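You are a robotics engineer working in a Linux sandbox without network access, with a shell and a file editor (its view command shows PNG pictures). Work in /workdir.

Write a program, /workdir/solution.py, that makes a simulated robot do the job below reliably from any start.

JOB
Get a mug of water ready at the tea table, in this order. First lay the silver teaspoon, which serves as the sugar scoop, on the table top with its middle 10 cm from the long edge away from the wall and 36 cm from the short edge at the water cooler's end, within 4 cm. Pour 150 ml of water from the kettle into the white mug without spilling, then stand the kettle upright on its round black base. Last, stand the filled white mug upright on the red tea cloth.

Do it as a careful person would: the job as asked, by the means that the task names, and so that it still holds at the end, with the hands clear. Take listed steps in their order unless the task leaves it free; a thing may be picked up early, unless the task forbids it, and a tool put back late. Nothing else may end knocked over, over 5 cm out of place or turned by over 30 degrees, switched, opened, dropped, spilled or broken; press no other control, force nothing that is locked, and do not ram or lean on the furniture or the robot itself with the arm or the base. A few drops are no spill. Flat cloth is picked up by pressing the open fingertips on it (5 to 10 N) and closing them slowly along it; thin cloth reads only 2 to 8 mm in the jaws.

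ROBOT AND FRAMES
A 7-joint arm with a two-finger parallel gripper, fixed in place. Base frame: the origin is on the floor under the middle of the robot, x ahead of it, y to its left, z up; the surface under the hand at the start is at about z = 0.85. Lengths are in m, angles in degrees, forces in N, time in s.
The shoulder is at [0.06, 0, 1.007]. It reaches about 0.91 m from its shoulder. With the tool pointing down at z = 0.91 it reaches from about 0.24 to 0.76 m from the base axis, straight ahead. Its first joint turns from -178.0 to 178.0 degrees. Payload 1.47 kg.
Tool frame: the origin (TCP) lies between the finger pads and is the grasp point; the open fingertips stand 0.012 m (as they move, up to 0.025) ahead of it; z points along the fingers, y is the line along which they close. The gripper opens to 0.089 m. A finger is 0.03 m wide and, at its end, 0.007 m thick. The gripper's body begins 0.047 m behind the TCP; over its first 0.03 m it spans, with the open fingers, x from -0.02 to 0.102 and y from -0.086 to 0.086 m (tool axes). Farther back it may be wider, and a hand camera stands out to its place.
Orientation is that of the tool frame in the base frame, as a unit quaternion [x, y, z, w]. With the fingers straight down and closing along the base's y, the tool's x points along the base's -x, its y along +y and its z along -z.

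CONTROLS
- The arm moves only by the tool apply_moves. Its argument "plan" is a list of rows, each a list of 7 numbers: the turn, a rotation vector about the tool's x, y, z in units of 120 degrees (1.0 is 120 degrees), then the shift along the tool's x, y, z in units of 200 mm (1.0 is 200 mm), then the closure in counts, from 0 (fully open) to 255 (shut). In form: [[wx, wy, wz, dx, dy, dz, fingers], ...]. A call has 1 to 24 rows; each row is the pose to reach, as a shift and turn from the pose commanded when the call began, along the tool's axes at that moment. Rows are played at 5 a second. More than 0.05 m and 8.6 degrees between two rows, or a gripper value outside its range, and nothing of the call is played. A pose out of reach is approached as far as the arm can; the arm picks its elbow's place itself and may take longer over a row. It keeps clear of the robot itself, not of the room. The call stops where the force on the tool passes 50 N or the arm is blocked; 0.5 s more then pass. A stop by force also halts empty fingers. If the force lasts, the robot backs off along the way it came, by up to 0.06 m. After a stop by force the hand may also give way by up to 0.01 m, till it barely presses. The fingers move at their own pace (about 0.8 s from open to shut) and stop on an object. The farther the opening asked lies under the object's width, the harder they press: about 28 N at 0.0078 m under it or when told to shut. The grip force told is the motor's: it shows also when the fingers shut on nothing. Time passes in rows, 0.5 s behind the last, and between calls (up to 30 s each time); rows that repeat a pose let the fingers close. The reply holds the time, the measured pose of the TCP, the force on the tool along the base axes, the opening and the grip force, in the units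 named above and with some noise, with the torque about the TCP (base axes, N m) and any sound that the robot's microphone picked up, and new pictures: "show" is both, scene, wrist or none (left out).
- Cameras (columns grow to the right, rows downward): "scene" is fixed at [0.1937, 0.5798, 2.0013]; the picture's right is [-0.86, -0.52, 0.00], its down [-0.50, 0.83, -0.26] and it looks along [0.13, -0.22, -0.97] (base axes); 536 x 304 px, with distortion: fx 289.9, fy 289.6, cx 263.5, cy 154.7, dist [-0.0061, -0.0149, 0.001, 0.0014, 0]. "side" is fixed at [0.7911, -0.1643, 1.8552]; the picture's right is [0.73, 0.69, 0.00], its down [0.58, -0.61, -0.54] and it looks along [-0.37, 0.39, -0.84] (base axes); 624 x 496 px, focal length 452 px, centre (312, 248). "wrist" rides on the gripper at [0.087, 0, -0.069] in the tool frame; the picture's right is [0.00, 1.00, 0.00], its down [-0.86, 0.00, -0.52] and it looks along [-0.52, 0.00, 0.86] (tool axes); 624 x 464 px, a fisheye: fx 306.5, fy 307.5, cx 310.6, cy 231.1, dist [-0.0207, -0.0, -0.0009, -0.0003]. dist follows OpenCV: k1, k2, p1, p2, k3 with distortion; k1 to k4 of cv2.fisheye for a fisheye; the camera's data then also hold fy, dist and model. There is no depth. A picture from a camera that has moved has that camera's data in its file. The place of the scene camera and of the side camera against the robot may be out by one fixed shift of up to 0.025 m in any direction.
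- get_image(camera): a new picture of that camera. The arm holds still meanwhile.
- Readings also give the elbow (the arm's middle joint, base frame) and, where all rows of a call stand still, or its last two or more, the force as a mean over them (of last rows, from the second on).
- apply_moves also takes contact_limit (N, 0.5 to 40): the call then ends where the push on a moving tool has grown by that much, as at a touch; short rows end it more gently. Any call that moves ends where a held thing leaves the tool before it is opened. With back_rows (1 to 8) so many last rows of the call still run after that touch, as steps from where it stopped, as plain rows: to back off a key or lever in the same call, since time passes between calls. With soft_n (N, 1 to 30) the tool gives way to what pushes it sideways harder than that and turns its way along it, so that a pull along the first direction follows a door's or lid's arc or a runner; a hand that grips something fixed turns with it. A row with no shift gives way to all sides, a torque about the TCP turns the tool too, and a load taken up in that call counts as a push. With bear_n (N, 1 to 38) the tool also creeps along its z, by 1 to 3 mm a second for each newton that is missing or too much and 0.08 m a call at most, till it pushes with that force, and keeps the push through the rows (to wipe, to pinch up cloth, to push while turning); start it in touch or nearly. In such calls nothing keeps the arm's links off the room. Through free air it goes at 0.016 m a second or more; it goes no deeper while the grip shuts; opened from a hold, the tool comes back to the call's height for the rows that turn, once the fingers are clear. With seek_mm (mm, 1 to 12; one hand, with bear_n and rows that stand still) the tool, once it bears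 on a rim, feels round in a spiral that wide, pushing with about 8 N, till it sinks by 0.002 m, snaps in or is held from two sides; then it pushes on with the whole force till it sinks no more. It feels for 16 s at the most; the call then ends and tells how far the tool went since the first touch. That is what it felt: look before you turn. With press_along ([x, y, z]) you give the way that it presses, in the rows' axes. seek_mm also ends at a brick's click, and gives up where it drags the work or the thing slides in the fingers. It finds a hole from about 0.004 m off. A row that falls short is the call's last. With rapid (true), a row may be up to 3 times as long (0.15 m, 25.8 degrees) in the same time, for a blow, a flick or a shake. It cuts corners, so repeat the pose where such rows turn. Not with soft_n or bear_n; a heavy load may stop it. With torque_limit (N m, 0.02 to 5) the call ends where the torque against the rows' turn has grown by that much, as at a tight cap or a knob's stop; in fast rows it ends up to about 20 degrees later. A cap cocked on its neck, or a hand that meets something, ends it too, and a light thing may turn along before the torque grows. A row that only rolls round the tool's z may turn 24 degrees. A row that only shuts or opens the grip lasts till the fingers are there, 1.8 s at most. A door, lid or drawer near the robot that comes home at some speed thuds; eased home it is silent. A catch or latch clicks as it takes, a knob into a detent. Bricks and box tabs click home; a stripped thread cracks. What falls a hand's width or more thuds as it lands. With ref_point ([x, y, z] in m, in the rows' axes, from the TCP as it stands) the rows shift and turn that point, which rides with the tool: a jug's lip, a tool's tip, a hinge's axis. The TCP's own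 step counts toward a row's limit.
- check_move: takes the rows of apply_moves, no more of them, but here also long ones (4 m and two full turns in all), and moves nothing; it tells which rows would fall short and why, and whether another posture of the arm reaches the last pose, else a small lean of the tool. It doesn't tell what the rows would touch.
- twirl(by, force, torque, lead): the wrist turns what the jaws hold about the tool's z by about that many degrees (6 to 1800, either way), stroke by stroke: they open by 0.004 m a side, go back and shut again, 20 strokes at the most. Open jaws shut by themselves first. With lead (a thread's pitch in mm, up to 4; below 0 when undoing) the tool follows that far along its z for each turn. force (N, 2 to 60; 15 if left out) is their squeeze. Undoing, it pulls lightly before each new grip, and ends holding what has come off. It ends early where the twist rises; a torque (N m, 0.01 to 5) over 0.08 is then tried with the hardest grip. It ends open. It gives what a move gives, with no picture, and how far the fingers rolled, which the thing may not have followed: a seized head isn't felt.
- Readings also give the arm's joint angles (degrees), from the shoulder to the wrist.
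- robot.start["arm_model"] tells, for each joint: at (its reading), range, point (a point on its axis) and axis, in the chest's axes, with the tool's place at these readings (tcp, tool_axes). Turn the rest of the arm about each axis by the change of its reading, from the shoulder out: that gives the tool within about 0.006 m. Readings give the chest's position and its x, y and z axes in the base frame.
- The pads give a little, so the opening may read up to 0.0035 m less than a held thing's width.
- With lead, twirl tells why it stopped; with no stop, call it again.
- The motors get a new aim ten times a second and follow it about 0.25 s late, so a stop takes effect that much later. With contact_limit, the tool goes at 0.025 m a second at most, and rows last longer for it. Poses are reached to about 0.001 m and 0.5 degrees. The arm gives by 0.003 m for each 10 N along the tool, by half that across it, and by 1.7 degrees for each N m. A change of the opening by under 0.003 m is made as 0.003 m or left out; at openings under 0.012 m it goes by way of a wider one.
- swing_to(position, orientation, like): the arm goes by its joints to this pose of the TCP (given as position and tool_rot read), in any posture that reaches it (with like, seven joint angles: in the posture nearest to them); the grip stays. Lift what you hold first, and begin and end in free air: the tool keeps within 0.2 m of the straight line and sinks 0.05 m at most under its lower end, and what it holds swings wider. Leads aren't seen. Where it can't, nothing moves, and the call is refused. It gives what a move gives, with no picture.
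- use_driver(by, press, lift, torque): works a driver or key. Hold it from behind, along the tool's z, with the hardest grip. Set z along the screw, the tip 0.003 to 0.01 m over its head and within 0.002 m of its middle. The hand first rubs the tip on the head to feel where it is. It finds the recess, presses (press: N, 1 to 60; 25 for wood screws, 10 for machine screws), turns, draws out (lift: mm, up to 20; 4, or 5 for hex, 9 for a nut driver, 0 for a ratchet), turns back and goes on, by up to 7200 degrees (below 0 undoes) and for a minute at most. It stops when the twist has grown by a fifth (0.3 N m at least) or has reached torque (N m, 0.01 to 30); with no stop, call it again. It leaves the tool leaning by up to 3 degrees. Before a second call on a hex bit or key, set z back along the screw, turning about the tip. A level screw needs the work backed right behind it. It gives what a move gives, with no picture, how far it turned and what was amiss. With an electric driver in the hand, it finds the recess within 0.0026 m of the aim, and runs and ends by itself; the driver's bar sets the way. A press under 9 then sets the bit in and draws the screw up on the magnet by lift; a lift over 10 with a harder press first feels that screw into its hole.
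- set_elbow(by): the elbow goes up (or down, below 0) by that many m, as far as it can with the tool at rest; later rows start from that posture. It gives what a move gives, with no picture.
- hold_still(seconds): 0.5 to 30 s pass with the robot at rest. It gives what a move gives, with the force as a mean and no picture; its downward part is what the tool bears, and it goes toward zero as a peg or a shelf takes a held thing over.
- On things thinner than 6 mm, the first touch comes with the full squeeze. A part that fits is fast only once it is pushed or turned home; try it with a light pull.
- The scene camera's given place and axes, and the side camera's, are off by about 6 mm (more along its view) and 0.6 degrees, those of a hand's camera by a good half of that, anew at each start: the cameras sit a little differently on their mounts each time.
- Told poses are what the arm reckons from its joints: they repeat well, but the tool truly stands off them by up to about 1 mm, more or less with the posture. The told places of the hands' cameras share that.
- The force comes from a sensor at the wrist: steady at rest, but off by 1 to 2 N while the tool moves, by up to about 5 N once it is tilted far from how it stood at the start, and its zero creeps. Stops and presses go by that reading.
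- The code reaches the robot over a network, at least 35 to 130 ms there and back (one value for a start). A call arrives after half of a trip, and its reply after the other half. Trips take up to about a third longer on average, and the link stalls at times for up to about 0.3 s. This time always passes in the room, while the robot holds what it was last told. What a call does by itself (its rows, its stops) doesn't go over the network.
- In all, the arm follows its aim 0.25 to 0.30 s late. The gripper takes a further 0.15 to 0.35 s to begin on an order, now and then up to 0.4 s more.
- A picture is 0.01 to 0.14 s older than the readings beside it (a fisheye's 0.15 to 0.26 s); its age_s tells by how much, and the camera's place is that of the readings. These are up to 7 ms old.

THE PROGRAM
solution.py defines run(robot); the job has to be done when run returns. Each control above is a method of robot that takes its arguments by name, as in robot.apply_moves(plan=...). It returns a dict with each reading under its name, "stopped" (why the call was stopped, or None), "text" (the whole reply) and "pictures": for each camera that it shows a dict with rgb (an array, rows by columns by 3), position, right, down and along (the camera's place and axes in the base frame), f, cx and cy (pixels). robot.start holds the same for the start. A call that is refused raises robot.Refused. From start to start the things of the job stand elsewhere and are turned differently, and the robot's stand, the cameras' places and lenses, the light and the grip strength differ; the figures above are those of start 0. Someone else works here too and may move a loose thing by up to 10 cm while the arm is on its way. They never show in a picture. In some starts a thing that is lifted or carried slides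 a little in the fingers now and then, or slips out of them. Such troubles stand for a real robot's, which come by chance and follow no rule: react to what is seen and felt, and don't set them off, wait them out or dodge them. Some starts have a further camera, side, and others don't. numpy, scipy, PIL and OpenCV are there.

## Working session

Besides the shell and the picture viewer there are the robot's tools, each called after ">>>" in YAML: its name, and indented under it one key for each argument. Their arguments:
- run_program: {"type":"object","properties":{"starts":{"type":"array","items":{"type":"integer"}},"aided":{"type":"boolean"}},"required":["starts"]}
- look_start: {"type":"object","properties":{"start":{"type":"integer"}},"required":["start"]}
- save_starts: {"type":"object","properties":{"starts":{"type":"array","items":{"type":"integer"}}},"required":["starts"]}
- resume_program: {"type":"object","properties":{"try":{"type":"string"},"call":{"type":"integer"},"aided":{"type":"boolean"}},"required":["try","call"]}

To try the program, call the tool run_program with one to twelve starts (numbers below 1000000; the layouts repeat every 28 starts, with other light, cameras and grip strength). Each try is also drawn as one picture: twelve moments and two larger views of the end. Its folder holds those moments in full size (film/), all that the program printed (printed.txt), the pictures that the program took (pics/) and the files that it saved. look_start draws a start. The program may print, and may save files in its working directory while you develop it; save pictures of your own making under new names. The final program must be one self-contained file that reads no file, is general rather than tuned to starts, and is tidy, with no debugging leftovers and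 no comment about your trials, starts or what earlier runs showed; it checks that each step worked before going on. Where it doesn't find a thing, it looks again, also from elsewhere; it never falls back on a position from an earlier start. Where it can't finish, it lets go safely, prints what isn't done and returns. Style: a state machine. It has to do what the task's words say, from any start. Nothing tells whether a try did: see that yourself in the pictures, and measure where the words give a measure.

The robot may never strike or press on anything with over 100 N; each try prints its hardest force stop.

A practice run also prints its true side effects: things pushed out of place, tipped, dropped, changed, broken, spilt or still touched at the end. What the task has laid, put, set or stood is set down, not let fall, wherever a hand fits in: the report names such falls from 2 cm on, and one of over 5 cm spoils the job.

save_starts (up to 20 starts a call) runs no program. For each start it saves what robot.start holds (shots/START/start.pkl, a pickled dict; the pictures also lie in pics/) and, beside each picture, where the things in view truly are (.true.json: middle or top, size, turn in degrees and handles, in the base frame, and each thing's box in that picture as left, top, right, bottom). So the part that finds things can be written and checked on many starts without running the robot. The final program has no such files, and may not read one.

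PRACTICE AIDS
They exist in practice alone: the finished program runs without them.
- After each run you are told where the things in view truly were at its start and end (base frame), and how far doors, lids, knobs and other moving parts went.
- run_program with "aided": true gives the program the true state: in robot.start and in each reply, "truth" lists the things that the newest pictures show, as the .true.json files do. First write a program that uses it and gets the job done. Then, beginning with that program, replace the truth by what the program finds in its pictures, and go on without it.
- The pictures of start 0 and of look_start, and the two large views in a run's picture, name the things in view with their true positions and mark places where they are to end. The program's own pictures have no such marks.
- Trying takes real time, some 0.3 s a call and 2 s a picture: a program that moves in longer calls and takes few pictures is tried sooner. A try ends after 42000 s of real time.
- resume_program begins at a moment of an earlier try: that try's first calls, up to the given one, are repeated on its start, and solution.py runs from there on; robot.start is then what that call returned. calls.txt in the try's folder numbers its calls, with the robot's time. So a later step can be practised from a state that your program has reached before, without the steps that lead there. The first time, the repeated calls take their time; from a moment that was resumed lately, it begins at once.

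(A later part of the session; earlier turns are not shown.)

```bash
cd /workdir; ls; cat build.sh; wc -l src/*.py dev/*.py
```

```text
__pycache__
build.sh
data
dev
pics
runs
shots
solution.py
src
src_018
src_old
start0
#!/bin/bash
# build.sh final | dev [extra files]
cd /workdir/src
mode=$1; shift
case $mode in
 final) cat a_head.py w_world.py b_*.py c_plan.py d_arm.py d_eyes.py e_job.py > ../solution.py;;
 dev) cat a_head.py w_world.py b_*.py c_plan.py d_arm.py d_eyes.py e_job.py ../dev/spy.py "${@/#/../dev/}" > ../solution.py;;
 truth) cat a_head.py w_world.py c_plan.py d_arm.py e_job.py ../dev/truth_eyes.py ../dev/spy.py "${@/#/../dev/}" > ../solution.py;;
esac
python3 -m py_compile ../solution.py && wc -l ../solution.py
   162 src/a_head.py
   198 src/b_a_views.py
    80 src/b_b_shapes.py
   149 src/b_c_find.py
   493 src/c_plan.py
   184 src/d_arm.py
   183 src/d_eyes.py
   381 src/e_job.py
    39 src/w_world.py
    47 dev/calib.py
    40 dev/cam.py
     8 dev/common.py
    47 dev/diag.py
    19 dev/dry.py
    26 dev/ds.py
    30 dev/e1.py
    26 dev/e2.py
    29 dev/e3.py
    52 dev/e4.py
     5 dev/e5.py
     9 dev/f1.py
    26 dev/f2.py
    18 dev/f3.py
    30 dev/f4.py
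    13 dev/f5.py
    22 dev/f6.py
    10 dev/fm.py
    40 dev/fm2.py
    48 dev/fm3.py
    30 dev/g1.py
    15 dev/g2.py
    22 dev/h1.py
    24 dev/h2.py
    15 dev/h3.py
    24 dev/h4.py
     9 dev/h5.py
    20 dev/h6.py
    17 dev/h7.py
    21 dev/h8.py
    17 dev/ih.py
     9 dev/jl.py
    40 dev/km.py
     7 dev/l1.py
    13 dev/l2.py
    41 dev/lib0.py
    11 dev/list.py
    27 dev/m1.py
    39 dev/m2.py
    13 dev/m3.py
     3 dev/m4.py
     8 dev/m5.py
    12 dev/mont.py
     8 dev/mounts.py
    18 dev/n1.py
    37 dev/r1.py
    21 dev/r2.py
    11 dev/r3.py
    20 dev/r4.py
    27 dev/r5.py
    12 dev/r6.py
    20 dev/r7.py
    25 dev/room.py
     4 dev/s1.py
    11 dev/s2.py
    19 dev/s3.py
     8 dev/s4.py
     7 dev/s5.py
     8 dev/s6.py
     9 dev/s7.py
    15 dev/sheet.py
    64 dev/spy.py
    17 dev/t2.py
    11 dev/t3.py
    16 dev/t4.py
     6 dev/t5.py
    22 dev/tdbg.py
    31 dev/tp.py
    35 dev/truth_eyes.py
    19 dev/ts.py
     8 dev/ts2.py
    10 dev/v1.py
     6 dev/vary.py
    76 dev/vs.py
    18 dev/weighmug.py
  3470 total
```

```bash
cd /workdir; cat src/a_head.py src/w_world.py
```

```text
"""Get a mug of water ready at the tea table.

A state machine lays the teaspoon down, pours 150 ml from the kettle into the white mug, stands
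the kettle on its base and stands the mug on the tea cloth.

Things are found by fitting their outlines in the hand camera's pictures. Moves are chosen from
candidates that are checked for reach and for clearance. The kettle is too heavy for a plain pinch
of its handle, so it is taken from the side, with one finger through the loop. The water is
metered by weight and then checked by its level in the mug.

Units are m, rad, N and s. Points are in the robot's base frame unless said otherwise.
"""
import contextlib
import copy
import itertools
import time
from collections import Counter, namedtuple
from enum import Enum, auto

import cv2
import numpy as np
from scipy.interpolate import PchipInterpolator
from scipy.ndimage import map_coordinates
from scipy.spatial.transform import Rotation, Slerp

DEG = np.pi / 180
UP = np.array([0.0, 0.0, 1.0])

# The job.
SPOON_FROM_FRONT, SPOON_FROM_COOLER = 0.10, 0.36
WATER_ML = 150.0
ML_PER_N = 1000 / 9.81

# The furniture, in the table's frame: x away from the cooler, y toward the wall.
TABLE_Z = 0.85
TABLE_HALF = np.array([0.46, 0.225])
WALL_Y, BOARD_Y, BOARD_Z = 0.244, 0.230, 0.27
COOLER_X, COOLER_Y = -0.50, -0.10

# The things, each in its own frame: the origin under its middle, x toward its handle or bowl.
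MUG_R, MUG_INNER_R, MUG_H = 0.040, 0.036, 0.0953
MUG_BORE_R, MUG_FLOOR = 0.035, 0.0052
JAR_R, JAR_H = 0.054, 0.175
BASE_R, BASE_H, BASE_SEAT = 0.089, 0.0245, 0.016
KETTLE_R, LID_R, LID_H = 0.0775, 0.058, 0.199
HANDLE_R, COLLAR_R, COLLAR_AT = 0.0114, 0.0105, np.array([0.0574, 0, 0.179])
HANDLE_KNOTS = np.array([(x, 0, z) for x, z in (
    (0.066, 0.1792), (0.092, 0.1811), (0.1022, 0.179), (0.1133, 0.170), (0.118, 0.157),
    (0.1206, 0.121), (0.123, 0.077), (0.1173, 0.057), (0.1057, 0.0476), (0.089, 0.043))])
BAR = np.array([-np.sin(3 * DEG), 0, np.cos(3 * DEG)])
LIP, KETTLE_MIDDLE = np.array([-0.082, 0.0, 0.196]), np.array([0, 0, 0.07])
SPOON_BOWL, SPOON_SAG = np.array([0.0485, 0, 0]), 0.004
CLOTH_AREA = 0.038

# The hand, in the tool's frame.
FULL_OPENING, PAD_WIDTH = 0.089, 0.033
CAMERA_AT = np.array([0.087, 0.0, -0.069])
CAMERA_TILT = 31.1 * DEG


class Setback(Exception):
    """A step did not work out."""


# ---------------------------------------------------------------------------------------------
# Geometry
# ---------------------------------------------------------------------------------------------

def unit(v):
    v = np.asarray(v, float)
    return v / (np.linalg.norm(v, axis=-1, keepdims=True) + 1e-12)


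def wrap(angle):
    return (angle + np.pi) % (2 * np.pi) - np.pi


def heading(angle):
    """Level unit vectors at these azimuths."""
    return np.stack([np.cos(angle), np.sin(angle), np.zeros_like(angle)], -1)


def ring(radius, z, count):
    return radius * heading(np.arange(count) * 2 * np.pi / count) + z * UP


def turn(vector):
    return Rotation.from_rotvec(vector).as_matrix()


def turn_of(matrix):
    return Rotation.from_matrix(matrix).as_rotvec()


def axes(z, x):
    """The orientation with this z axis and its x axis as near to x as can be."""
    z = unit(z)
    x = unit(np.asarray(x, float) - np.dot(x, z) * z)
    return np.column_stack([x, np.cross(z, x), z])


class Pose:
    """A place p and an orientation R. With @ it acts on another pose or on points."""

    def __init__(self, p=(0, 0, 0), R=None):
        self.p = np.array(p, float)
        self.R = np.eye(3) if R is None else np.array(R, float)

    @classmethod
    def upright(cls, x, y, yaw=0.0, z=TABLE_Z):
        return cls([x, y, z], turn(UP * yaw))

    def __matmul__(self, other):
        if isinstance(other, Pose):
            return Pose(self.p + self.R @ other.p, self.R @ other.R)
        return np.asarray(other, float) @ self.R.T + self.p

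    def inverse(self):
        return Pose(-self.R.T @ self.p, self.R.T)

    def shifted(self, by):
        return Pose(self.p + by, self.R)

    def backed(self, by):
        return self.shifted(-by * self.R[:, 2])

    def at_height(self, z):
        return Pose([self.p[0], self.p[1], z], self.R)

    @property
    def yaw(self):
        return np.arctan2(self.R[1, 0], self.R[0, 0])

    @property
    def tilt(self):
        return np.arccos(np.clip(self.R[2, 2], -1, 1))


def apart(a, b):
    """The level distance between two poses."""
    return np.linalg.norm(a.p[:2] - b.p[:2])


def fingertip(opening):
    """How far the fingertips stand ahead of the TCP."""
    return 0.025 - 0.013 * (opening / FULL_OPENING) ** 2


def twist(a, b):
    """The turn about the vertical from pose a to pose b."""
    q = Rotation.from_matrix(b.R @ a.R.T).as_quat()
    return wrap(2 * np.arctan2(q[2], q[3]))


def between(a, b, steps, spin=None):
    """Poses on the straight way from a to b, without a, turning by spin about the vertical."""
    spin = twist(a, b) if spin is None else spin
    part = np.arange(1, steps + 1)[:, None] / steps
    rest = turn_of(turn(-UP * spin) @ b.R @ a.R.T)
    turns = turn(part * spin * UP) @ turn(part * rest) @ a.R
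    return [Pose(p, R) for p, R in zip(a.p + part * (b.p - a.p), turns)]


class World:
    """Where the things are, as last seen. others holds (pose, is a mug) for the bystanders."""

    def __init__(self):
        self.table = self.spoon = self.mug = self.kettle = self.base = self.cloth = None
        self.others = []

    def inside_edge(self, points):
        """How far inside the table's edges these points lie."""
        return np.min(TABLE_HALF - np.abs(self.table.inverse() @ points)[..., :2], -1)

    @property
    def spoon_goal(self):
        return self.table @ [SPOON_FROM_COOLER - TABLE_HALF[0], SPOON_FROM_FRONT - TABLE_HALF[1], 0]

    @property
    def spoon_on_mug(self):
        return self.spoon.p[2] > TABLE_Z + MUG_H / 2

    @property
    def complete(self):
        return all((self.table, self.spoon, self.mug, self.kettle, self.base, self.cloth))

    @property
    def seat(self):
        return self.base.p + BASE_SEAT * UP

    @property
    def spoon_laid(self):
        return self.complete and np.linalg.norm(self.spoon.p - self.spoon_goal) < 0.032

    @property
    def kettle_seated(self):
        return self.complete and np.linalg.norm(self.kettle.p - self.seat) < 0.012

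    @property
    def mug_on_cloth(self):
        return self.complete and apart(self.mug, self.cloth) < 0.048
```

```bash
cd /workdir; cat src/b_a_views.py src/b_b_shapes.py
```

```text
# ---------------------------------------------------------------------------------------------
# Pictures, and the two ways of reading them: probing for colours and fitting outlines
# ---------------------------------------------------------------------------------------------

def ramp(value, low, high):
    return np.clip((value - low) / (high - low), 0, 1)


def blur(image, sigma):
    return cv2.GaussianBlur(image, (0, 0), sigma)


def read(image, pixels):
    """The image's values at these pixels, interpolated."""
    return map_coordinates(image, [pixels[..., 1], pixels[..., 0]], order=1, mode="nearest")


def read_colours(rgb, pixels):
    return np.column_stack([read(rgb[..., channel], pixels) for channel in range(3)])


class View:
    """A picture with its camera."""

    def __init__(self, picture):
        u, _, v = np.linalg.svd(np.column_stack([picture[k] for k in ("right", "down", "along")]))
        self.pose = Pose(picture["position"], u @ v)
        self.focal = np.array([picture["f"], picture.get("fy", picture["f"])])
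        self.centre = np.array([picture["cx"], picture["cy"]])
        self.fisheye = picture.get("model") == "fisheye"
        self.dist = picture.get("dist", np.zeros(5))
        self.rgb = blur(np.asarray(picture["rgb"], np.float32), 0.6)
        self.usable = np.zeros(self.rgb.shape[:2], np.uint8)
        self.usable[3:-3, 3:-3] = 1
        if self.fisheye:
            rows, columns = np.indices(self.usable.shape)
            self.usable[np.hypot(columns - self.centre[0], rows - self.centre[1]) > 312] = 0
        self.balance(np.percentile(self.rgb.mean(2), 80))

    def balance(self, table_colour):
        """Works out the cues, from colours scaled so that the table top reads as 1."""
        tone = self.rgb / np.float32(table_colour)
        red, green, blue = np.moveaxis(tone, 2, 0)
        grey, top = tone.mean(2), tone.max(2) + 0.1
        brush = cv2.getStructuringElement(cv2.MORPH_ELLIPSE, (9, 9))
        streaks = sum(cv2.morphologyEx(grey, kind, brush)
                      for kind in (cv2.MORPH_TOPHAT, cv2.MORPH_BLACKHAT))
        self.cues = {
            "grey": grey,
            "dark": ramp(top, 0.65, 0.45),
            "red": ramp((red - np.maximum(green, blue)) / top, 0.36, 0.5),
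            "tan": ramp(np.minimum(green - blue, red - green) / top, 0.08, 0.16) * ramp(top, 0.85, 1.05),
            "vivid": ramp((np.maximum(green, blue) - red) / top, 0.25, 0.42),
            "white": ramp((blue - green) / top, 0.01, 0.05) * ramp(grey, 0.25, 0.45),
            "thin": ramp(blur(streaks, 1.2), 0.04, 0.22)}

    def remounted(self, correction):
        view = copy.copy(self)
        view.pose = self.pose @ correction
        return view

    def project(self, points):
        x, y, z = np.moveaxis((points - self.pose.p) @ self.pose.R, -1, 0)
        k = self.dist
        if self.fisheye:
            r = np.hypot(x, y) + 1e-9
            angle = np.arctan2(r, z)
            scale = angle * np.polyval([k[3], k[2], k[1], k[0], 1], np.minimum(angle, 1.4) ** 2) / r
            flat = [x * scale, y * scale]
        else:
            x, y = x / np.maximum(z, 1e-3), y / np.maximum(z, 1e-3)
            r2 = np.minimum(x * x + y * y, 2)
            scale = np.polyval([k[4], k[1], k[0], 1], r2)
            flat = [x * scale + 2 * k[2] * x * y + k[3] * (r2 + 2 * x * x),
                    y * scale + 2 * k[3] * x * y + k[2] * (r2 + 2 * y * y)]
        return np.stack(flat, -1) * self.focal + self.centre

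    def sees(self, pixels):
        limits = np.array(self.usable.shape[::-1]) - 1
        column, row = np.moveaxis(np.clip(pixels + 0.5, 0, limits).astype(int), -1, 0)
        return self.usable[row, column] > 0

    def without(self, *bodies):
        """This view, less what these convex bodies cover. Each is given as points."""
        view = copy.copy(self)
        view.usable = self.usable.copy()
        for points in bodies:
            hull = cv2.convexHull(np.clip(self.project(points), -5000, 5000).astype(np.int32))
            cv2.fillConvexPoly(view.usable, hull, 0)
        return view

    def within(self, body):
        view = copy.copy(self)
        view.usable = self.usable - self.without(body).usable
        return view

    def edges(self, pose, outline, reach):
        """Looks for the picture's edges within reach pixels of a thing's outline.

        Gives the outline's points in view, the normals there, the edges' places along these
        normals and how clear each edge is.
        """
        points, tangents, outward, signs = outline(pose.inverse() @ self.pose.p)
        pixels, ahead, out = (self.project(pose @ (points + 1e-4 * d))
                              for d in (0, tangents, outward))
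        normals = unit((ahead - pixels) @ [[0, 1], [-1, 0]])
        normals *= np.sign(np.sum(normals * (out - pixels), 1))[:, None]
        seen = self.sees(pixels + 2 * normals) & self.sees(pixels - 2 * normals)
        points, pixels, normals, signs = points[seen], pixels[seen], normals[seen], signs[seen]
        offsets = np.arange(-reach - 1.5, reach + 1.6, 0.5)
        profiles = read(self.cues["grey"], pixels[:, None] + offsets[:, None] * normals[:, None])
        rise = (profiles[:, 4:] - profiles[:, :-4]) / (profiles[:, 4:] + profiles[:, :-4] + 0.4)
        rise, offsets = np.where(signs[:, None], signs[:, None] * rise, np.abs(rise)), offsets[2:-2]
        peaks = (rise[:, 1:-1] >= rise[:, :-2]) & (rise[:, 1:-1] > rise[:, 2:])
        appeal = peaks * np.sqrt(np.maximum(rise[:, 1:-1], 0)) / (1 + (offsets[1:-1] / reach) ** 2)
        best, each = appeal.argmax(1) + 1, np.arange(len(points))
        before, peak, after = (rise[each, best + i] for i in (-1, 0, 1))
        fine = np.clip(0.25 * (after - before) / np.maximum(2 * peak - before - after, 1e-6), -1, 1)
        clarity = ramp(peak, 0.008, 0.04) * peaks.any(1)
        return points, normals, np.sum(pixels * normals, 1) + offsets[best] + fine, clarity


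Guess = namedtuple("Guess", "views outline pose spread pivot least_points", defaults=(None, 20))
Sighting = namedtuple("Sighting", "pose share")
FIXED = np.zeros(6)


def nudge(x):
    return Pose(x[:3], turn(x[3:]))


def fit_together(guesses, reaches, camera_spread=FIXED):
    """Moves things, and the camera on its mount, till their outlines lie on the pictures' edges.

    A spread tells how far something may be off: three shifts and three turns, about its pivot
    or else its origin. Gives for each thing its pose and the share of its outline that is borne
    out, and then the camera's correction.
    """
    spreads = np.array([guess.spread for guess in guesses] + [camera_spread], float)
    free = spreads > 0

    def poses(x):
        steps = np.zeros_like(spreads)
        steps[free] = x * spreads[free]
        pivots = [guess.pivot or Pose() for guess in guesses]
        return [guess.pose @ pivot @ nudge(step) @ pivot.inverse()
                for guess, pivot, step in zip(guesses, pivots, steps)], nudge(steps[-1])

    def misses(x):
        things, camera = poses(x)
        return np.concatenate([
            np.sum(view.remounted(camera).project(things[i] @ points) * normals, 1) - places
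            for i, view, (points, normals, places, _) in found])

    x = np.zeros(free.sum())
    for reach in reaches:
        things, camera = poses(x)
        found = [(i, view, view.remounted(camera).edges(things[i], guess.outline, reach))
                 for i, guess in enumerate(guesses) for view in guess.views]
        clarity = np.concatenate([edges[3] for _, _, edges in found])
        for _ in range(3):
            miss = misses(x)
            slopes = np.array([(misses(x + 0.01 * step) - miss) / 0.01 for step in np.eye(len(x))])
            weighted = slopes * clarity / (1 + (3 * miss / reach) ** 2) ** 2
            x = x - np.linalg.solve(weighted @ slopes.T + 4 * np.eye(len(x)), weighted @ miss + 4 * x)
    owner = np.concatenate([np.full(len(edges[3]), i) for i, _, edges in found])
    borne_out = (np.abs(misses(x)) < 1.5) & (clarity > 0.2)
    things, camera = poses(x)
    return [Sighting(pose, borne_out[owner == i].sum() / max((owner == i).sum(), guess.least_points))
            for i, (guess, pose) in enumerate(zip(guesses, things))], camera


def fit(guess, reaches):
    return fit_together([guess], reaches)[0][0]


def best_fit(views, outline, poses, spread, reaches):
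    """The sighting that is borne out best, of those that begin at these poses."""
    sightings = [fit(Guess(views, outline, pose, spread), reaches) for pose in poses]
    return max(sightings, key=lambda sighting: sighting.share)


def probe(views, cue, points, least=0.4):
    """The cue's mean over each set of points (sets, points, 3), for each view that shows it."""
    means = []
    for view in views:
        pixels = view.project(points)
        seen = view.sees(pixels)
        mean = np.sum(read(view.cues[cue], pixels) * seen, -1) / np.maximum(seen.sum(-1), 1)
        means.append(np.ma.masked_where(seen.mean(-1) < least, mean))
    return np.ma.array(means)


def spread_over(places, yaws, points):
    """The points of a thing for each of its places and yaws."""
    return places[:, None] + points @ turn(np.outer(yaws, UP)).transpose(0, 2, 1)


# ---------------------------------------------------------------------------------------------
# Outlines. Each gives, for an eye in the thing's frame, the points that the eye sees on it, the
# outline's way there, the way outward, and whether outside is brighter (1), darker (-1) or either.
# ---------------------------------------------------------------------------------------------

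def joined(*parts):
    return tuple(np.concatenate(column) for column in zip(*parts))


def kept(part, keep):
    return tuple(column[keep] for column in part)


def line(start, end, outward, sign, count):
    return (np.linspace(start, end, count), np.tile(unit(np.subtract(end, start)), (count, 1)),
            np.tile(outward, (count, 1)), np.full(count, sign))


def circle(radius, z, sign, count):
    outward = ring(1, 0, count)
    return radius * outward + z * UP, np.cross(UP, outward), outward, np.full(count, sign)


def fingers_outline(eye):
    lines = (((-0.014, 0.0444, -0.022), (-0.014, 0.0444, 0.006), (-1, -1, 0), 12),
             ((-0.010, 0.0444, 0.0096), (0.010, 0.0444, 0.0096), (0, -1, 1), 12),
             ((0.016, 0.0475, 0.0088), (0.016, 0.0505, 0.0088), (1, 0, 1), 6),
             ((0.016, 0.0512, 0.007), (0.016, 0.0512, -0.003), (0, 1, 0), 8),
             ((0.009, 0.0675, -0.0394), (0.009, 0.0745, -0.0467), (0, 1, 1), 8))
    return joined(*(line(*(np.array(a[:3]) * [1, side, 1]), 1, a[3])
                    for a in lines for side in (-1, 1)))


def table_outline(eye):
    corners = np.array([[-1, -1, 0], [1, -1, 0], [1, 1, 0], [-1, 1, 0]]) * [*TABLE_HALF, 0]
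    sides = zip(corners, np.roll(corners, -1, 0), (40, 24, 20, 24))
    return joined(*(line(a + 0.03 * (b - a), b - 0.03 * (b - a), unit(a + b), -1, count)
                    for a, b, count in sides))


def base_outline(eye):
    rim, foot = circle(BASE_R, BASE_H, 1, 48), circle(BASE_R - 0.002, 0.001, 1, 48)
    return joined(kept(rim, np.sum(rim[2] * (eye - rim[0]), 1) < 0),
                  kept(foot, np.sum(foot[2] * (eye - foot[0]), 1) > 0))


def mug_outline(eye):
    return joined(circle(MUG_INNER_R, MUG_H, 1, 32), circle(MUG_R, MUG_H, -1, 32))


def spoon_outline(eye):
    rim, _, outward, signs = circle(1, 0, 0, 32)
    bowl = (rim * [0.0215, 0.014, 0] + SPOON_BOWL + 0.013 * UP,
            unit(np.cross(UP, outward) * [0.0215, 0.014, 0]), outward, signs)
    return joined(bowl, *(line((-0.064, side * 0.0045, 0.006), (0.02, side * 0.002, 0.01),
                               (0, side, 0), 0, 10) for side in (-1, 1)))


def handle_line(count):
    """Points along the middle of the kettle's handle, and its way there."""
    lengths = np.r_[0, np.cumsum(np.linalg.norm(np.diff(HANDLE_KNOTS, axis=0), axis=1))]
    curve, at = PchipInterpolator(lengths, HANDLE_KNOTS), np.linspace(0, lengths[-1], count)
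    return curve(at), unit(curve(at, 1))


def kettle_outline(eye):
    middle, way = handle_line(36)
    across, signs = unit(np.cross(way, middle - eye)), np.ones(len(middle))
    handle = [(middle + side * HANDLE_R * across, way, side * across, signs) for side in (-1, 1)]
    _, way, outward, signs = (column[..., ::-1] for column in circle(1, 0, 1, 24))
    collar = (COLLAR_AT + COLLAR_R * outward, way, np.tile([-1, 0, 0], (24, 1)), signs)
    lid = circle(LID_R, LID_H, 1, 60)
    parts = joined(*handle, kept(collar, outward @ unit(eye - COLLAR_AT) > 0.4),
                   kept(lid, np.abs(lid[2][:, 0]) < 0.9), circle(KETTLE_R, 0.005, 1, 32))
    sight = parts[0][:, None] + np.linspace(0.015, 0.2, 16)[:, None] * unit(eye - parts[0])[:, None]
    radius = np.interp(sight[..., 2], [0, LID_H, LID_H + 0.008, LID_H + 0.014],
                       [KETTLE_R - 0.003, LID_R - 0.002, 0.05, 0], right=0)
    return kept(parts, np.all(np.hypot(sight[..., 0], sight[..., 1]) >= radius, 1))
```

```bash
cd /workdir; cat src/b_c_find.py src/d_eyes.py
```

```text
# ---------------------------------------------------------------------------------------------
# Finding things: a coarse search by colour, then a fit of the outline at the likeliest places
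# ---------------------------------------------------------------------------------------------

SLIDE = np.array([0.015, 0.015, 0, 0, 0, 0])
SLIDE_AND_TURN = SLIDE + [0, 0, 0, 0, 0, 10 * DEG]
ALL_YAWS = np.arange(0, 360, 5) * DEG


def grid(half_x, half_y, step):
    xs, ys = (step * np.arange(-(half // step), half // step + 1) for half in (half_x, half_y))
    return np.array(list(itertools.product(xs, ys, [0])))


def disc(radius, z):
    return np.vstack([ring(radius, z, 12), ring(radius / 2, z, 6), z * UP])


def drum(radius, top_radius, height):
    return np.vstack([ring(radius, 0, 20), ring(top_radius, height, 20)])


def block(x0, x1, half_y, z0, z1):
    return np.array(list(itertools.product((x0, x1), (-half_y, half_y), (z0, z1))))


MUG_BODIES = [drum(MUG_R + 0.003, MUG_R + 0.003, MUG_H), block(0.03, 0.082, 0.011, 0.02, 0.09)]
KETTLE_BODIES = [drum(KETTLE_R + 0.003, LID_R + 0.005, LID_H + 0.01),
                 block(0.105, 0.137, 0.015, 0.035, 0.185), block(0.05, 0.12, 0.015, 0.165, 0.195)]
BASE_BODIES = [drum(BASE_R + 0.004, BASE_R + 0.004, BASE_H)]
JAR_BODIES = [drum(JAR_R + 0.008, JAR_R + 0.008, JAR_H)]


def peaks(scores, places, count, gap):
    """The indices of the highest scores whose places lie at least gap apart."""
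    scores, found = np.ma.filled(scores, -1.0).copy(), []
    for _ in range(count):
        found.append(int(np.argmax(scores)))
        scores[np.linalg.norm(places - places[found[-1]], axis=1) < gap] = -2
    return found


def average(views, cue, points):
    return probe(views, cue, points[None]).mean(0).filled(0)[0]


def likely_places(views, cue, places, points, around, count):
    """The places where the cue is strongest on a thing's points, as against those round it."""
    on, off = (probe(views, cue, places[:, None] + part) for part in (points, around))
    return places[peaks(on.mean(0) - off.mean(0) + 0.5 * on.min(0), places, count, 0.05)]


def likely_turns(views, cue, place, points, count):
    scores = probe(views, cue, spread_over(place[None], ALL_YAWS, points)).mean(0)
    return [Pose(place, turn(UP * ALL_YAWS[i])) for i in peaks(scores, heading(ALL_YAWS), count, 0.4)]


def find_table(views):
    """The table: a rectangle ahead of the robot that is brighter than what lies round it."""
    edge, _, outward, _ = (column[::2] for column in table_outline(None))
    poses, scores = [], []
    for yaw in np.arange(-120, 31, 3) * DEG:
        places = Pose.upright(0, 0, yaw) @ (grid(0.25, 0.15, 0.025) + [0, 0.58, 0])
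        inside, outside = (spread_over(places, [yaw], edge + d * outward) for d in (-0.025, 0.025))
        score = 0
        for view in views:
            a, b = view.project(inside), view.project(outside)
            contrast = np.log((read(view.cues["grey"], a) + 0.1) / (read(view.cues["grey"], b) + 0.1))
            score += np.mean(ramp(contrast, 0.05, 0.25) * view.sees(a) * view.sees(b), 1)
        poses.append(Pose(places[np.argmax(score)], turn(UP * yaw)))
        scores.append(score.max())
    return best_fit(views, table_outline, [poses[np.argmax(scores)]], 2 * SLIDE_AND_TURN,
                    (20, 12, 8, 4, 3))


def find_kettle(views, places, seats):
    """The kettle, by its dark lid and handle. It stands at one of the places or of the seats."""
    spots = likely_places(views, "dark", places, disc(LID_R - 0.006, LID_H),
                          ring(LID_R + 0.015, LID_H, 12), 3)
    sightings = []
    for spot in [*spots, *seats]:
        poses = likely_turns(views, "dark", spot, handle_line(24)[0], 3)
        sightings.append(best_fit(views, kettle_outline, poses, SLIDE_AND_TURN, (12, 6, 3)))
    rough = max(sightings, key=lambda sighting: sighting.share).pose
    return best_fit(views, kettle_outline, [rough], SLIDE_AND_TURN + [0, 0, 0.01, 0, 0, 0], (6, 3, 2))


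def find_base(views, places):
    spots = likely_places(views, "dark", places, disc(BASE_R - 0.006, BASE_SEAT),
                          ring(BASE_R + 0.015, 0, 12), 2)
    return best_fit(views, base_outline, map(Pose, spots), SLIDE, (10, 5, 2))


def find_mugs(views, places):
    """What may be mugs, by their rims: a list of (its sighting, whether it is white)."""
    rim, inside = ring(MUG_R - 0.002, MUG_H, 16), ring(MUG_R - 0.016, MUG_H, 8)
    wall = np.vstack([ring(MUG_R - 0.006, z, 10) for z in (0.01, 0.04)])
    handle = np.array([(0.055, 0, 0.082), (0.066, 0, 0.075), (0.072, 0, 0.06), (0.066, 0, 0.04)])
    mugs = []
    for spot in likely_places(views, "thin", places, rim, inside, 6):
        pose, share = best_fit(views, mug_outline, [Pose(spot)], SLIDE, (6, 3, 2))
        white = average(views, "vivid", pose @ wall) < 0.25
        (pose,) = likely_turns(views, "white" if white else "vivid", pose.p, handle, 1)
        mugs.append((Sighting(pose, share), white))
    return mugs


def find_jar(views, places):
    """The sugar jar, by its wooden lid."""
    lid = disc(JAR_R - 0.008, JAR_H)
    (spot,) = likely_places(views, "tan", places, lid, ring(JAR_R + 0.008, JAR_H, 16), 1)
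    return Sighting(Pose(spot), average(views, "tan", spot + lid))


def find_cloth(views, table):
    """The middle of the red patch on the table, and how much of a cloth it makes."""
    cells = grid(*TABLE_HALF, 0.005)
    red = probe(views, "red", (table @ cells)[:, None]).max(0).filled(0) > 0.5
    if red.sum() < 3:
        return Sighting(table, 0.0)
    (x, y), _, _ = cv2.minAreaRect(np.float32(cells[red, :2]))
    return Sighting(table @ Pose([x, y, 0]), red.sum() * 0.005 ** 2 / CLOTH_AREA)


def fit_spoon(views, places, pivot):
    """The spoon, by its glints. The point pivot of its own frame is at one of the places."""
    stem = np.linspace([-0.066, 0, 0.006], [0.02, 0, 0.01], 10)
    bowl = SPOON_BOWL + ring(1, 0.012, 8) * [0.015, 0.009, 1]
    turns = np.repeat(turn(np.outer(np.arange(0, 360, 4) * DEG, UP)), len(places), 0)
    middles = np.tile(places, (len(turns) // len(places), 1)) - turns @ pivot
    scores = sum(probe(views, "thin", middles[:, None] + part @ turns.transpose(0, 2, 1)).mean(0)
                 for part in (stem, bowl))
    likeliest = peaks(scores, np.hstack([middles, 0.05 * turns[:, 0]]), 4, 0.008)
    pose, share = best_fit(views, spoon_outline, [Pose(middles[i], turns[i]) for i in likeliest],
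                           SLIDE_AND_TURN / 2, (4, 3, 2))
    glint = min(average(views, "thin", pose @ part) for part in (stem, bowl))
    return Sighting(pose, share * ramp(glint, 0.1, 0.3))


def find_spoon(views, places, table, mug):
    """The spoon, across the mug's rim or on the table."""
    sightings = [fit_spoon(views, mug @ grid(0.02, 0.02, 0.004) + (MUG_H - SPOON_SAG) * UP, 0 * UP)]
    top = table @ grid(*(TABLE_HALF - 0.014), 0.021)
    views = [view.within(top).without(*(mug @ body for body in MUG_BODIES)) for view in views]
    for spot in likely_places(views, "thin", places, disc(0.012, 0.012), ring(0.035, 0, 12), 3):
        sightings.append(fit_spoon(views, spot + grid(0.012, 0.012, 0.004), SPOON_BOWL))
    return max(sightings, key=lambda sighting: sighting.share)


# ---------------------------------------------------------------------------------------------
# The eyes
# ---------------------------------------------------------------------------------------------

LEAST_SHARE = 0.55
MOUNT_SPREAD = np.array([0.004] * 3 + [0.4 * DEG] * 3)
SCENE_SPREAD = np.array([0.015] * 3 + [0.7 * DEG] * 3)
HELD_SPREAD = np.array([0.0015, 0.002, 0.004, 2 * DEG, 1.2 * DEG, 6 * DEG])
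HAND_TOP_ROW = 405
OUTLINES = {"table": table_outline, "kettle": kettle_outline, "base": base_outline,
            "mug": mug_outline, "spoon": spoon_outline}


def finger_bodies(opening):
    """The fingers and their links as convex bodies in the tool's frame."""
    profiles = (((-0.001, -0.001), (0.009, -0.001), (0.014, -0.045), (-0.001, -0.05)),
                ((0, -0.042), (0.02, -0.04), (0.044, -0.062), (0.03, -0.085), (-0.008, -0.085)))
    return [np.array([(x, side * (opening / 2 + y), fingertip(opening) + z)
                      for x in (-0.017, 0.02) for y, z in profile])
            for profile in profiles for side in (-1, 1)]


def arm_bodies(joints, tool):
    """The arm as convex bodies, from the points of its joints."""
    ball = 0.075 * np.vstack([np.eye(3), -np.eye(3), unit(block(-1, 1, 1, -1, 1))])
    chain = [*joints[[0, 3, 4, 5]], tool @ [0, 0, -0.2], tool @ [0.03, 0, -0.05]]
    return [np.vstack([a + ball, b + ball]) for a, b in zip(chain, chain[1:])]


class Eyes:
    """Keeps the world up to date from the cameras' pictures."""

    def __init__(self, arm, kinematics, world):
        self.arm, self.kin, self.world = arm, kinematics, world
        self.scene_mount, self.doubted = None, {}
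        picture = arm.robot.start["pictures"]["wrist"]
        fingers = Guess([View(picture)], fingers_outline, arm.pose, FIXED)
        self.mount = fit_together([fingers], (24, 12, 6, 3, 2), MOUNT_SPREAD)[1]
        self.fingers = fingers._replace(views=[View(picture).remounted(self.mount)])
        self.first_view = self.hand_view(picture)

    def hand_view(self, picture):
        fingers = [self.arm.pose @ body for body in finger_bodies(self.arm.width)]
        view = View(picture).remounted(self.mount).without(*fingers)
        view.usable[HAND_TOP_ROW:] = 0
        return view

    def look(self):
        return self.hand_view(self.arm.picture("wrist"))

    def find_table(self, views):
        """Finds the table in the hand camera's views or, with none yet, roughly by the scene's."""
        others = views or [View(self.arm.picture("scene"))]
        self.world.table = find_table([self.first_view] + others).pose

    def find_things(self, views):
        """Finds all that stands on the table. Gives the names of the things that it misses."""
        world = self.world
        places = world.table @ grid(*(TABLE_HALF - 0.025), 0.007)
        for view in views:
            pixels = view.project(places)
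            view.balance(np.median(read_colours(view.rgb, pixels[view.sees(pixels)]), 0))
        found, others, unmasked = {}, [], views

        def note(sighting, bodies=()):
            nonlocal views
            if sighting.share < LEAST_SHARE:
                return None
            views = [view.without(*(sighting.pose @ body for body in bodies)) for view in views]
            return sighting.pose

        found["cloth"] = note(find_cloth(views, world.table))
        kettle = note(find_kettle(views, places[::2], [world.seat] if world.base else []), KETTLE_BODIES)
        if kettle and kettle.p[2] > TABLE_Z + BASE_SEAT / 2:
            found.update(kettle=kettle, base=world.base or Pose(kettle.at_height(TABLE_Z).p))
        else:
            found.update(kettle=kettle and kettle.at_height(TABLE_Z),
                         base=note(find_base(views, places[::2]), BASE_BODIES))
        others.append((note(find_jar(views, places[::2]), JAR_BODIES), False))
        mugs = find_mugs(views, places)
        others += [(note(mug, MUG_BODIES), True) for mug, white in mugs if not white]
        whites = [mug for mug, white in mugs if white and mug.share >= LEAST_SHARE]
        found["mug"] = max(whites, key=lambda mug: mug.share).pose if whites else None
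        found["spoon"] = found["mug"] and note(find_spoon(views, places, world.table, found["mug"]))
        others = [(pose, is_mug) for pose, is_mug in others if pose]
        world.others = others + [old for old in world.others
                                 if all(apart(old[0], pose) > 0.11 for pose, _ in others)]
        vars(world).update({name: pose for name, pose in found.items() if pose})
        if self.scene_mount is None and world.complete:
            self.calibrate(unmasked)
        return {name for name, pose in found.items() if not pose}

    def guesses(self, views, spread):
        """All things with outlines, where they are thought to be."""
        world = self.world
        hidden = [view.without(world.kettle @ KETTLE_BODIES[0]) for view in views]
        return [Guess(views if name == "kettle" else hidden, outline, getattr(world, name),
                      spread * [1, 1, 1, 1, 1, name not in ("base", "mug")])
                for name, outline in OUTLINES.items()]

    def calibrate(self, views):
        """Finds how both cameras truly sit, from the things seen from several sides."""
        guesses = self.guesses(views, SLIDE_AND_TURN)
        sightings, correction = fit_together(guesses + [self.fingers], (8, 5, 3, 2, 2), MOUNT_SPREAD)
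        self.mount = self.mount @ correction
        vars(self.world).update({name: seen.pose for name, seen in zip(OUTLINES, sightings)})
        guesses = self.guesses([View(self.arm.picture("scene"))], FIXED)[:3]
        self.scene_mount = fit_together(guesses, (14, 8, 4, 2), SCENE_SPREAD)[1]

    def sight(self, name, view, reaches):
        """A thing's sighting, near where it is thought to be."""
        spread = SLIDE_AND_TURN / 3 * [1, 1, 1, 1, 1, name not in ("base", "mug")]
        return best_fit([view], OUTLINES[name], [getattr(self.world, name)], spread, reaches)

    def bears_out(self, name, sighting, least_share):
        """Whether a thing is still at its place. A place is doubted once: then a survey decides."""
        place = getattr(self.world, name)
        if sighting.share > least_share and apart(sighting.pose, place) < 0.012:
            return True
        doubted, self.doubted[name] = self.doubted.get(name), place
        return doubted is not None and apart(doubted, place) < 0.006

    def look_closely(self, name):
        """Betters a thing's place from a hand's length away. False if it is no longer there."""
        sighting = self.sight(name, self.look(), (14, 7, 3, 2))
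        if not self.bears_out(name, sighting, 0.45):
            return False
        if sighting.share > 0.45:
            setattr(self.world, name, sighting.pose)
        return True

    def between_fingers(self, name):
        """Whether the thing is still there, now that the fingers are round it."""
        return self.bears_out(name, self.sight(name, self.look(), (20, 10, 5, 3)), 0.15)

    def water_in_mug(self):
        """The water in ml, by its bluish edge on the mug's far inner wall. None if it is unclear."""
        view, mug = self.look(), self.world.mug
        x, y, _ = mug.p - view.pose.p
        wall = mug.p + MUG_BORE_R * heading(np.arctan2(y, x) + np.arange(-80, 81, 4) * DEG)
        levels = np.arange(0.012, MUG_H - 0.008, 0.00025)
        red, green, blue = (read(channel, view.project(wall + levels[:, None, None] * UP)) + 4
                            for channel in np.moveaxis(view.rgb, 2, 0))
        blueness = np.log((green + blue) / red).mean(1)
        fall = blueness[:-12] - blueness[12:]
        level = levels[np.argmax(fall) + 6]
        return 1e6 * np.pi * MUG_BORE_R ** 2 * (level - MUG_FLOOR) if fall.max() > 0.024 else None

    def seen_from_above(self, name, kettle):
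        """Whether a thing is still there, as far as the scene camera sees past arm and kettle."""
        joints = self.kin.forward(self.arm.posture[None])[2][0]
        view = View(self.arm.picture("scene")).remounted(self.scene_mount).without(
            *arm_bodies(joints, self.arm.pose), *(kettle @ body for body in KETTLE_BODIES))
        place = getattr(self.world, name)
        outline = place @ OUTLINES[name](place.inverse() @ view.pose.p)[0]
        hidden = view.sees(view.project(outline)).mean() < 0.6
        return hidden or self.bears_out(name, self.sight(name, view, (4, 2)), 0.52)

    def kettle_grip(self, taken):
        """How the kettle hangs in the hand now, given the grip with which it was taken.

        Its weight slants the handle's bar between the fingers, by as much as their opening tells.
        """
        view, tool = self.look(), self.arm.pose
        lever = np.cross(KETTLE_MIDDLE - taken.p, -UP @ tool.R @ taken.R.T)[1]
        slant = np.sign(lever * taken.R[0, 1]) * max(self.arm.width - 2 * HANDLE_R, 0) / PAD_WIDTH
        best = Sighting(None, 0)
        for swings in ((0,), (-24, -16, -8, 0, 8, 16, 24)):
            for roll, yaw in itertools.product(swings, swings):
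                R = turn(np.radians([roll, 0, yaw])).T @ taken.R
                R = R @ turn(UP * (BAR @ R[:, 1] - slant))
                seen = fit(Guess([view], kettle_outline, tool @ Pose(taken.p, R).inverse(),
                                 HELD_SPREAD, Pose(taken.p), 60), (16, 8, 4, 2))
                merit = seen.share - 0.003 * np.hypot(roll, yaw)
                if merit > best.share and abs(seen.pose.R @ BAR @ tool.R[:, 1] - slant) < 5 * DEG:
                    best = Sighting(seen.pose, merit)
            if best.share > LEAST_SHARE:
                break
        if best.share < 0.2:
            raise Setback("the kettle is not seen in the hand")
        return best.pose.inverse() @ tool
```

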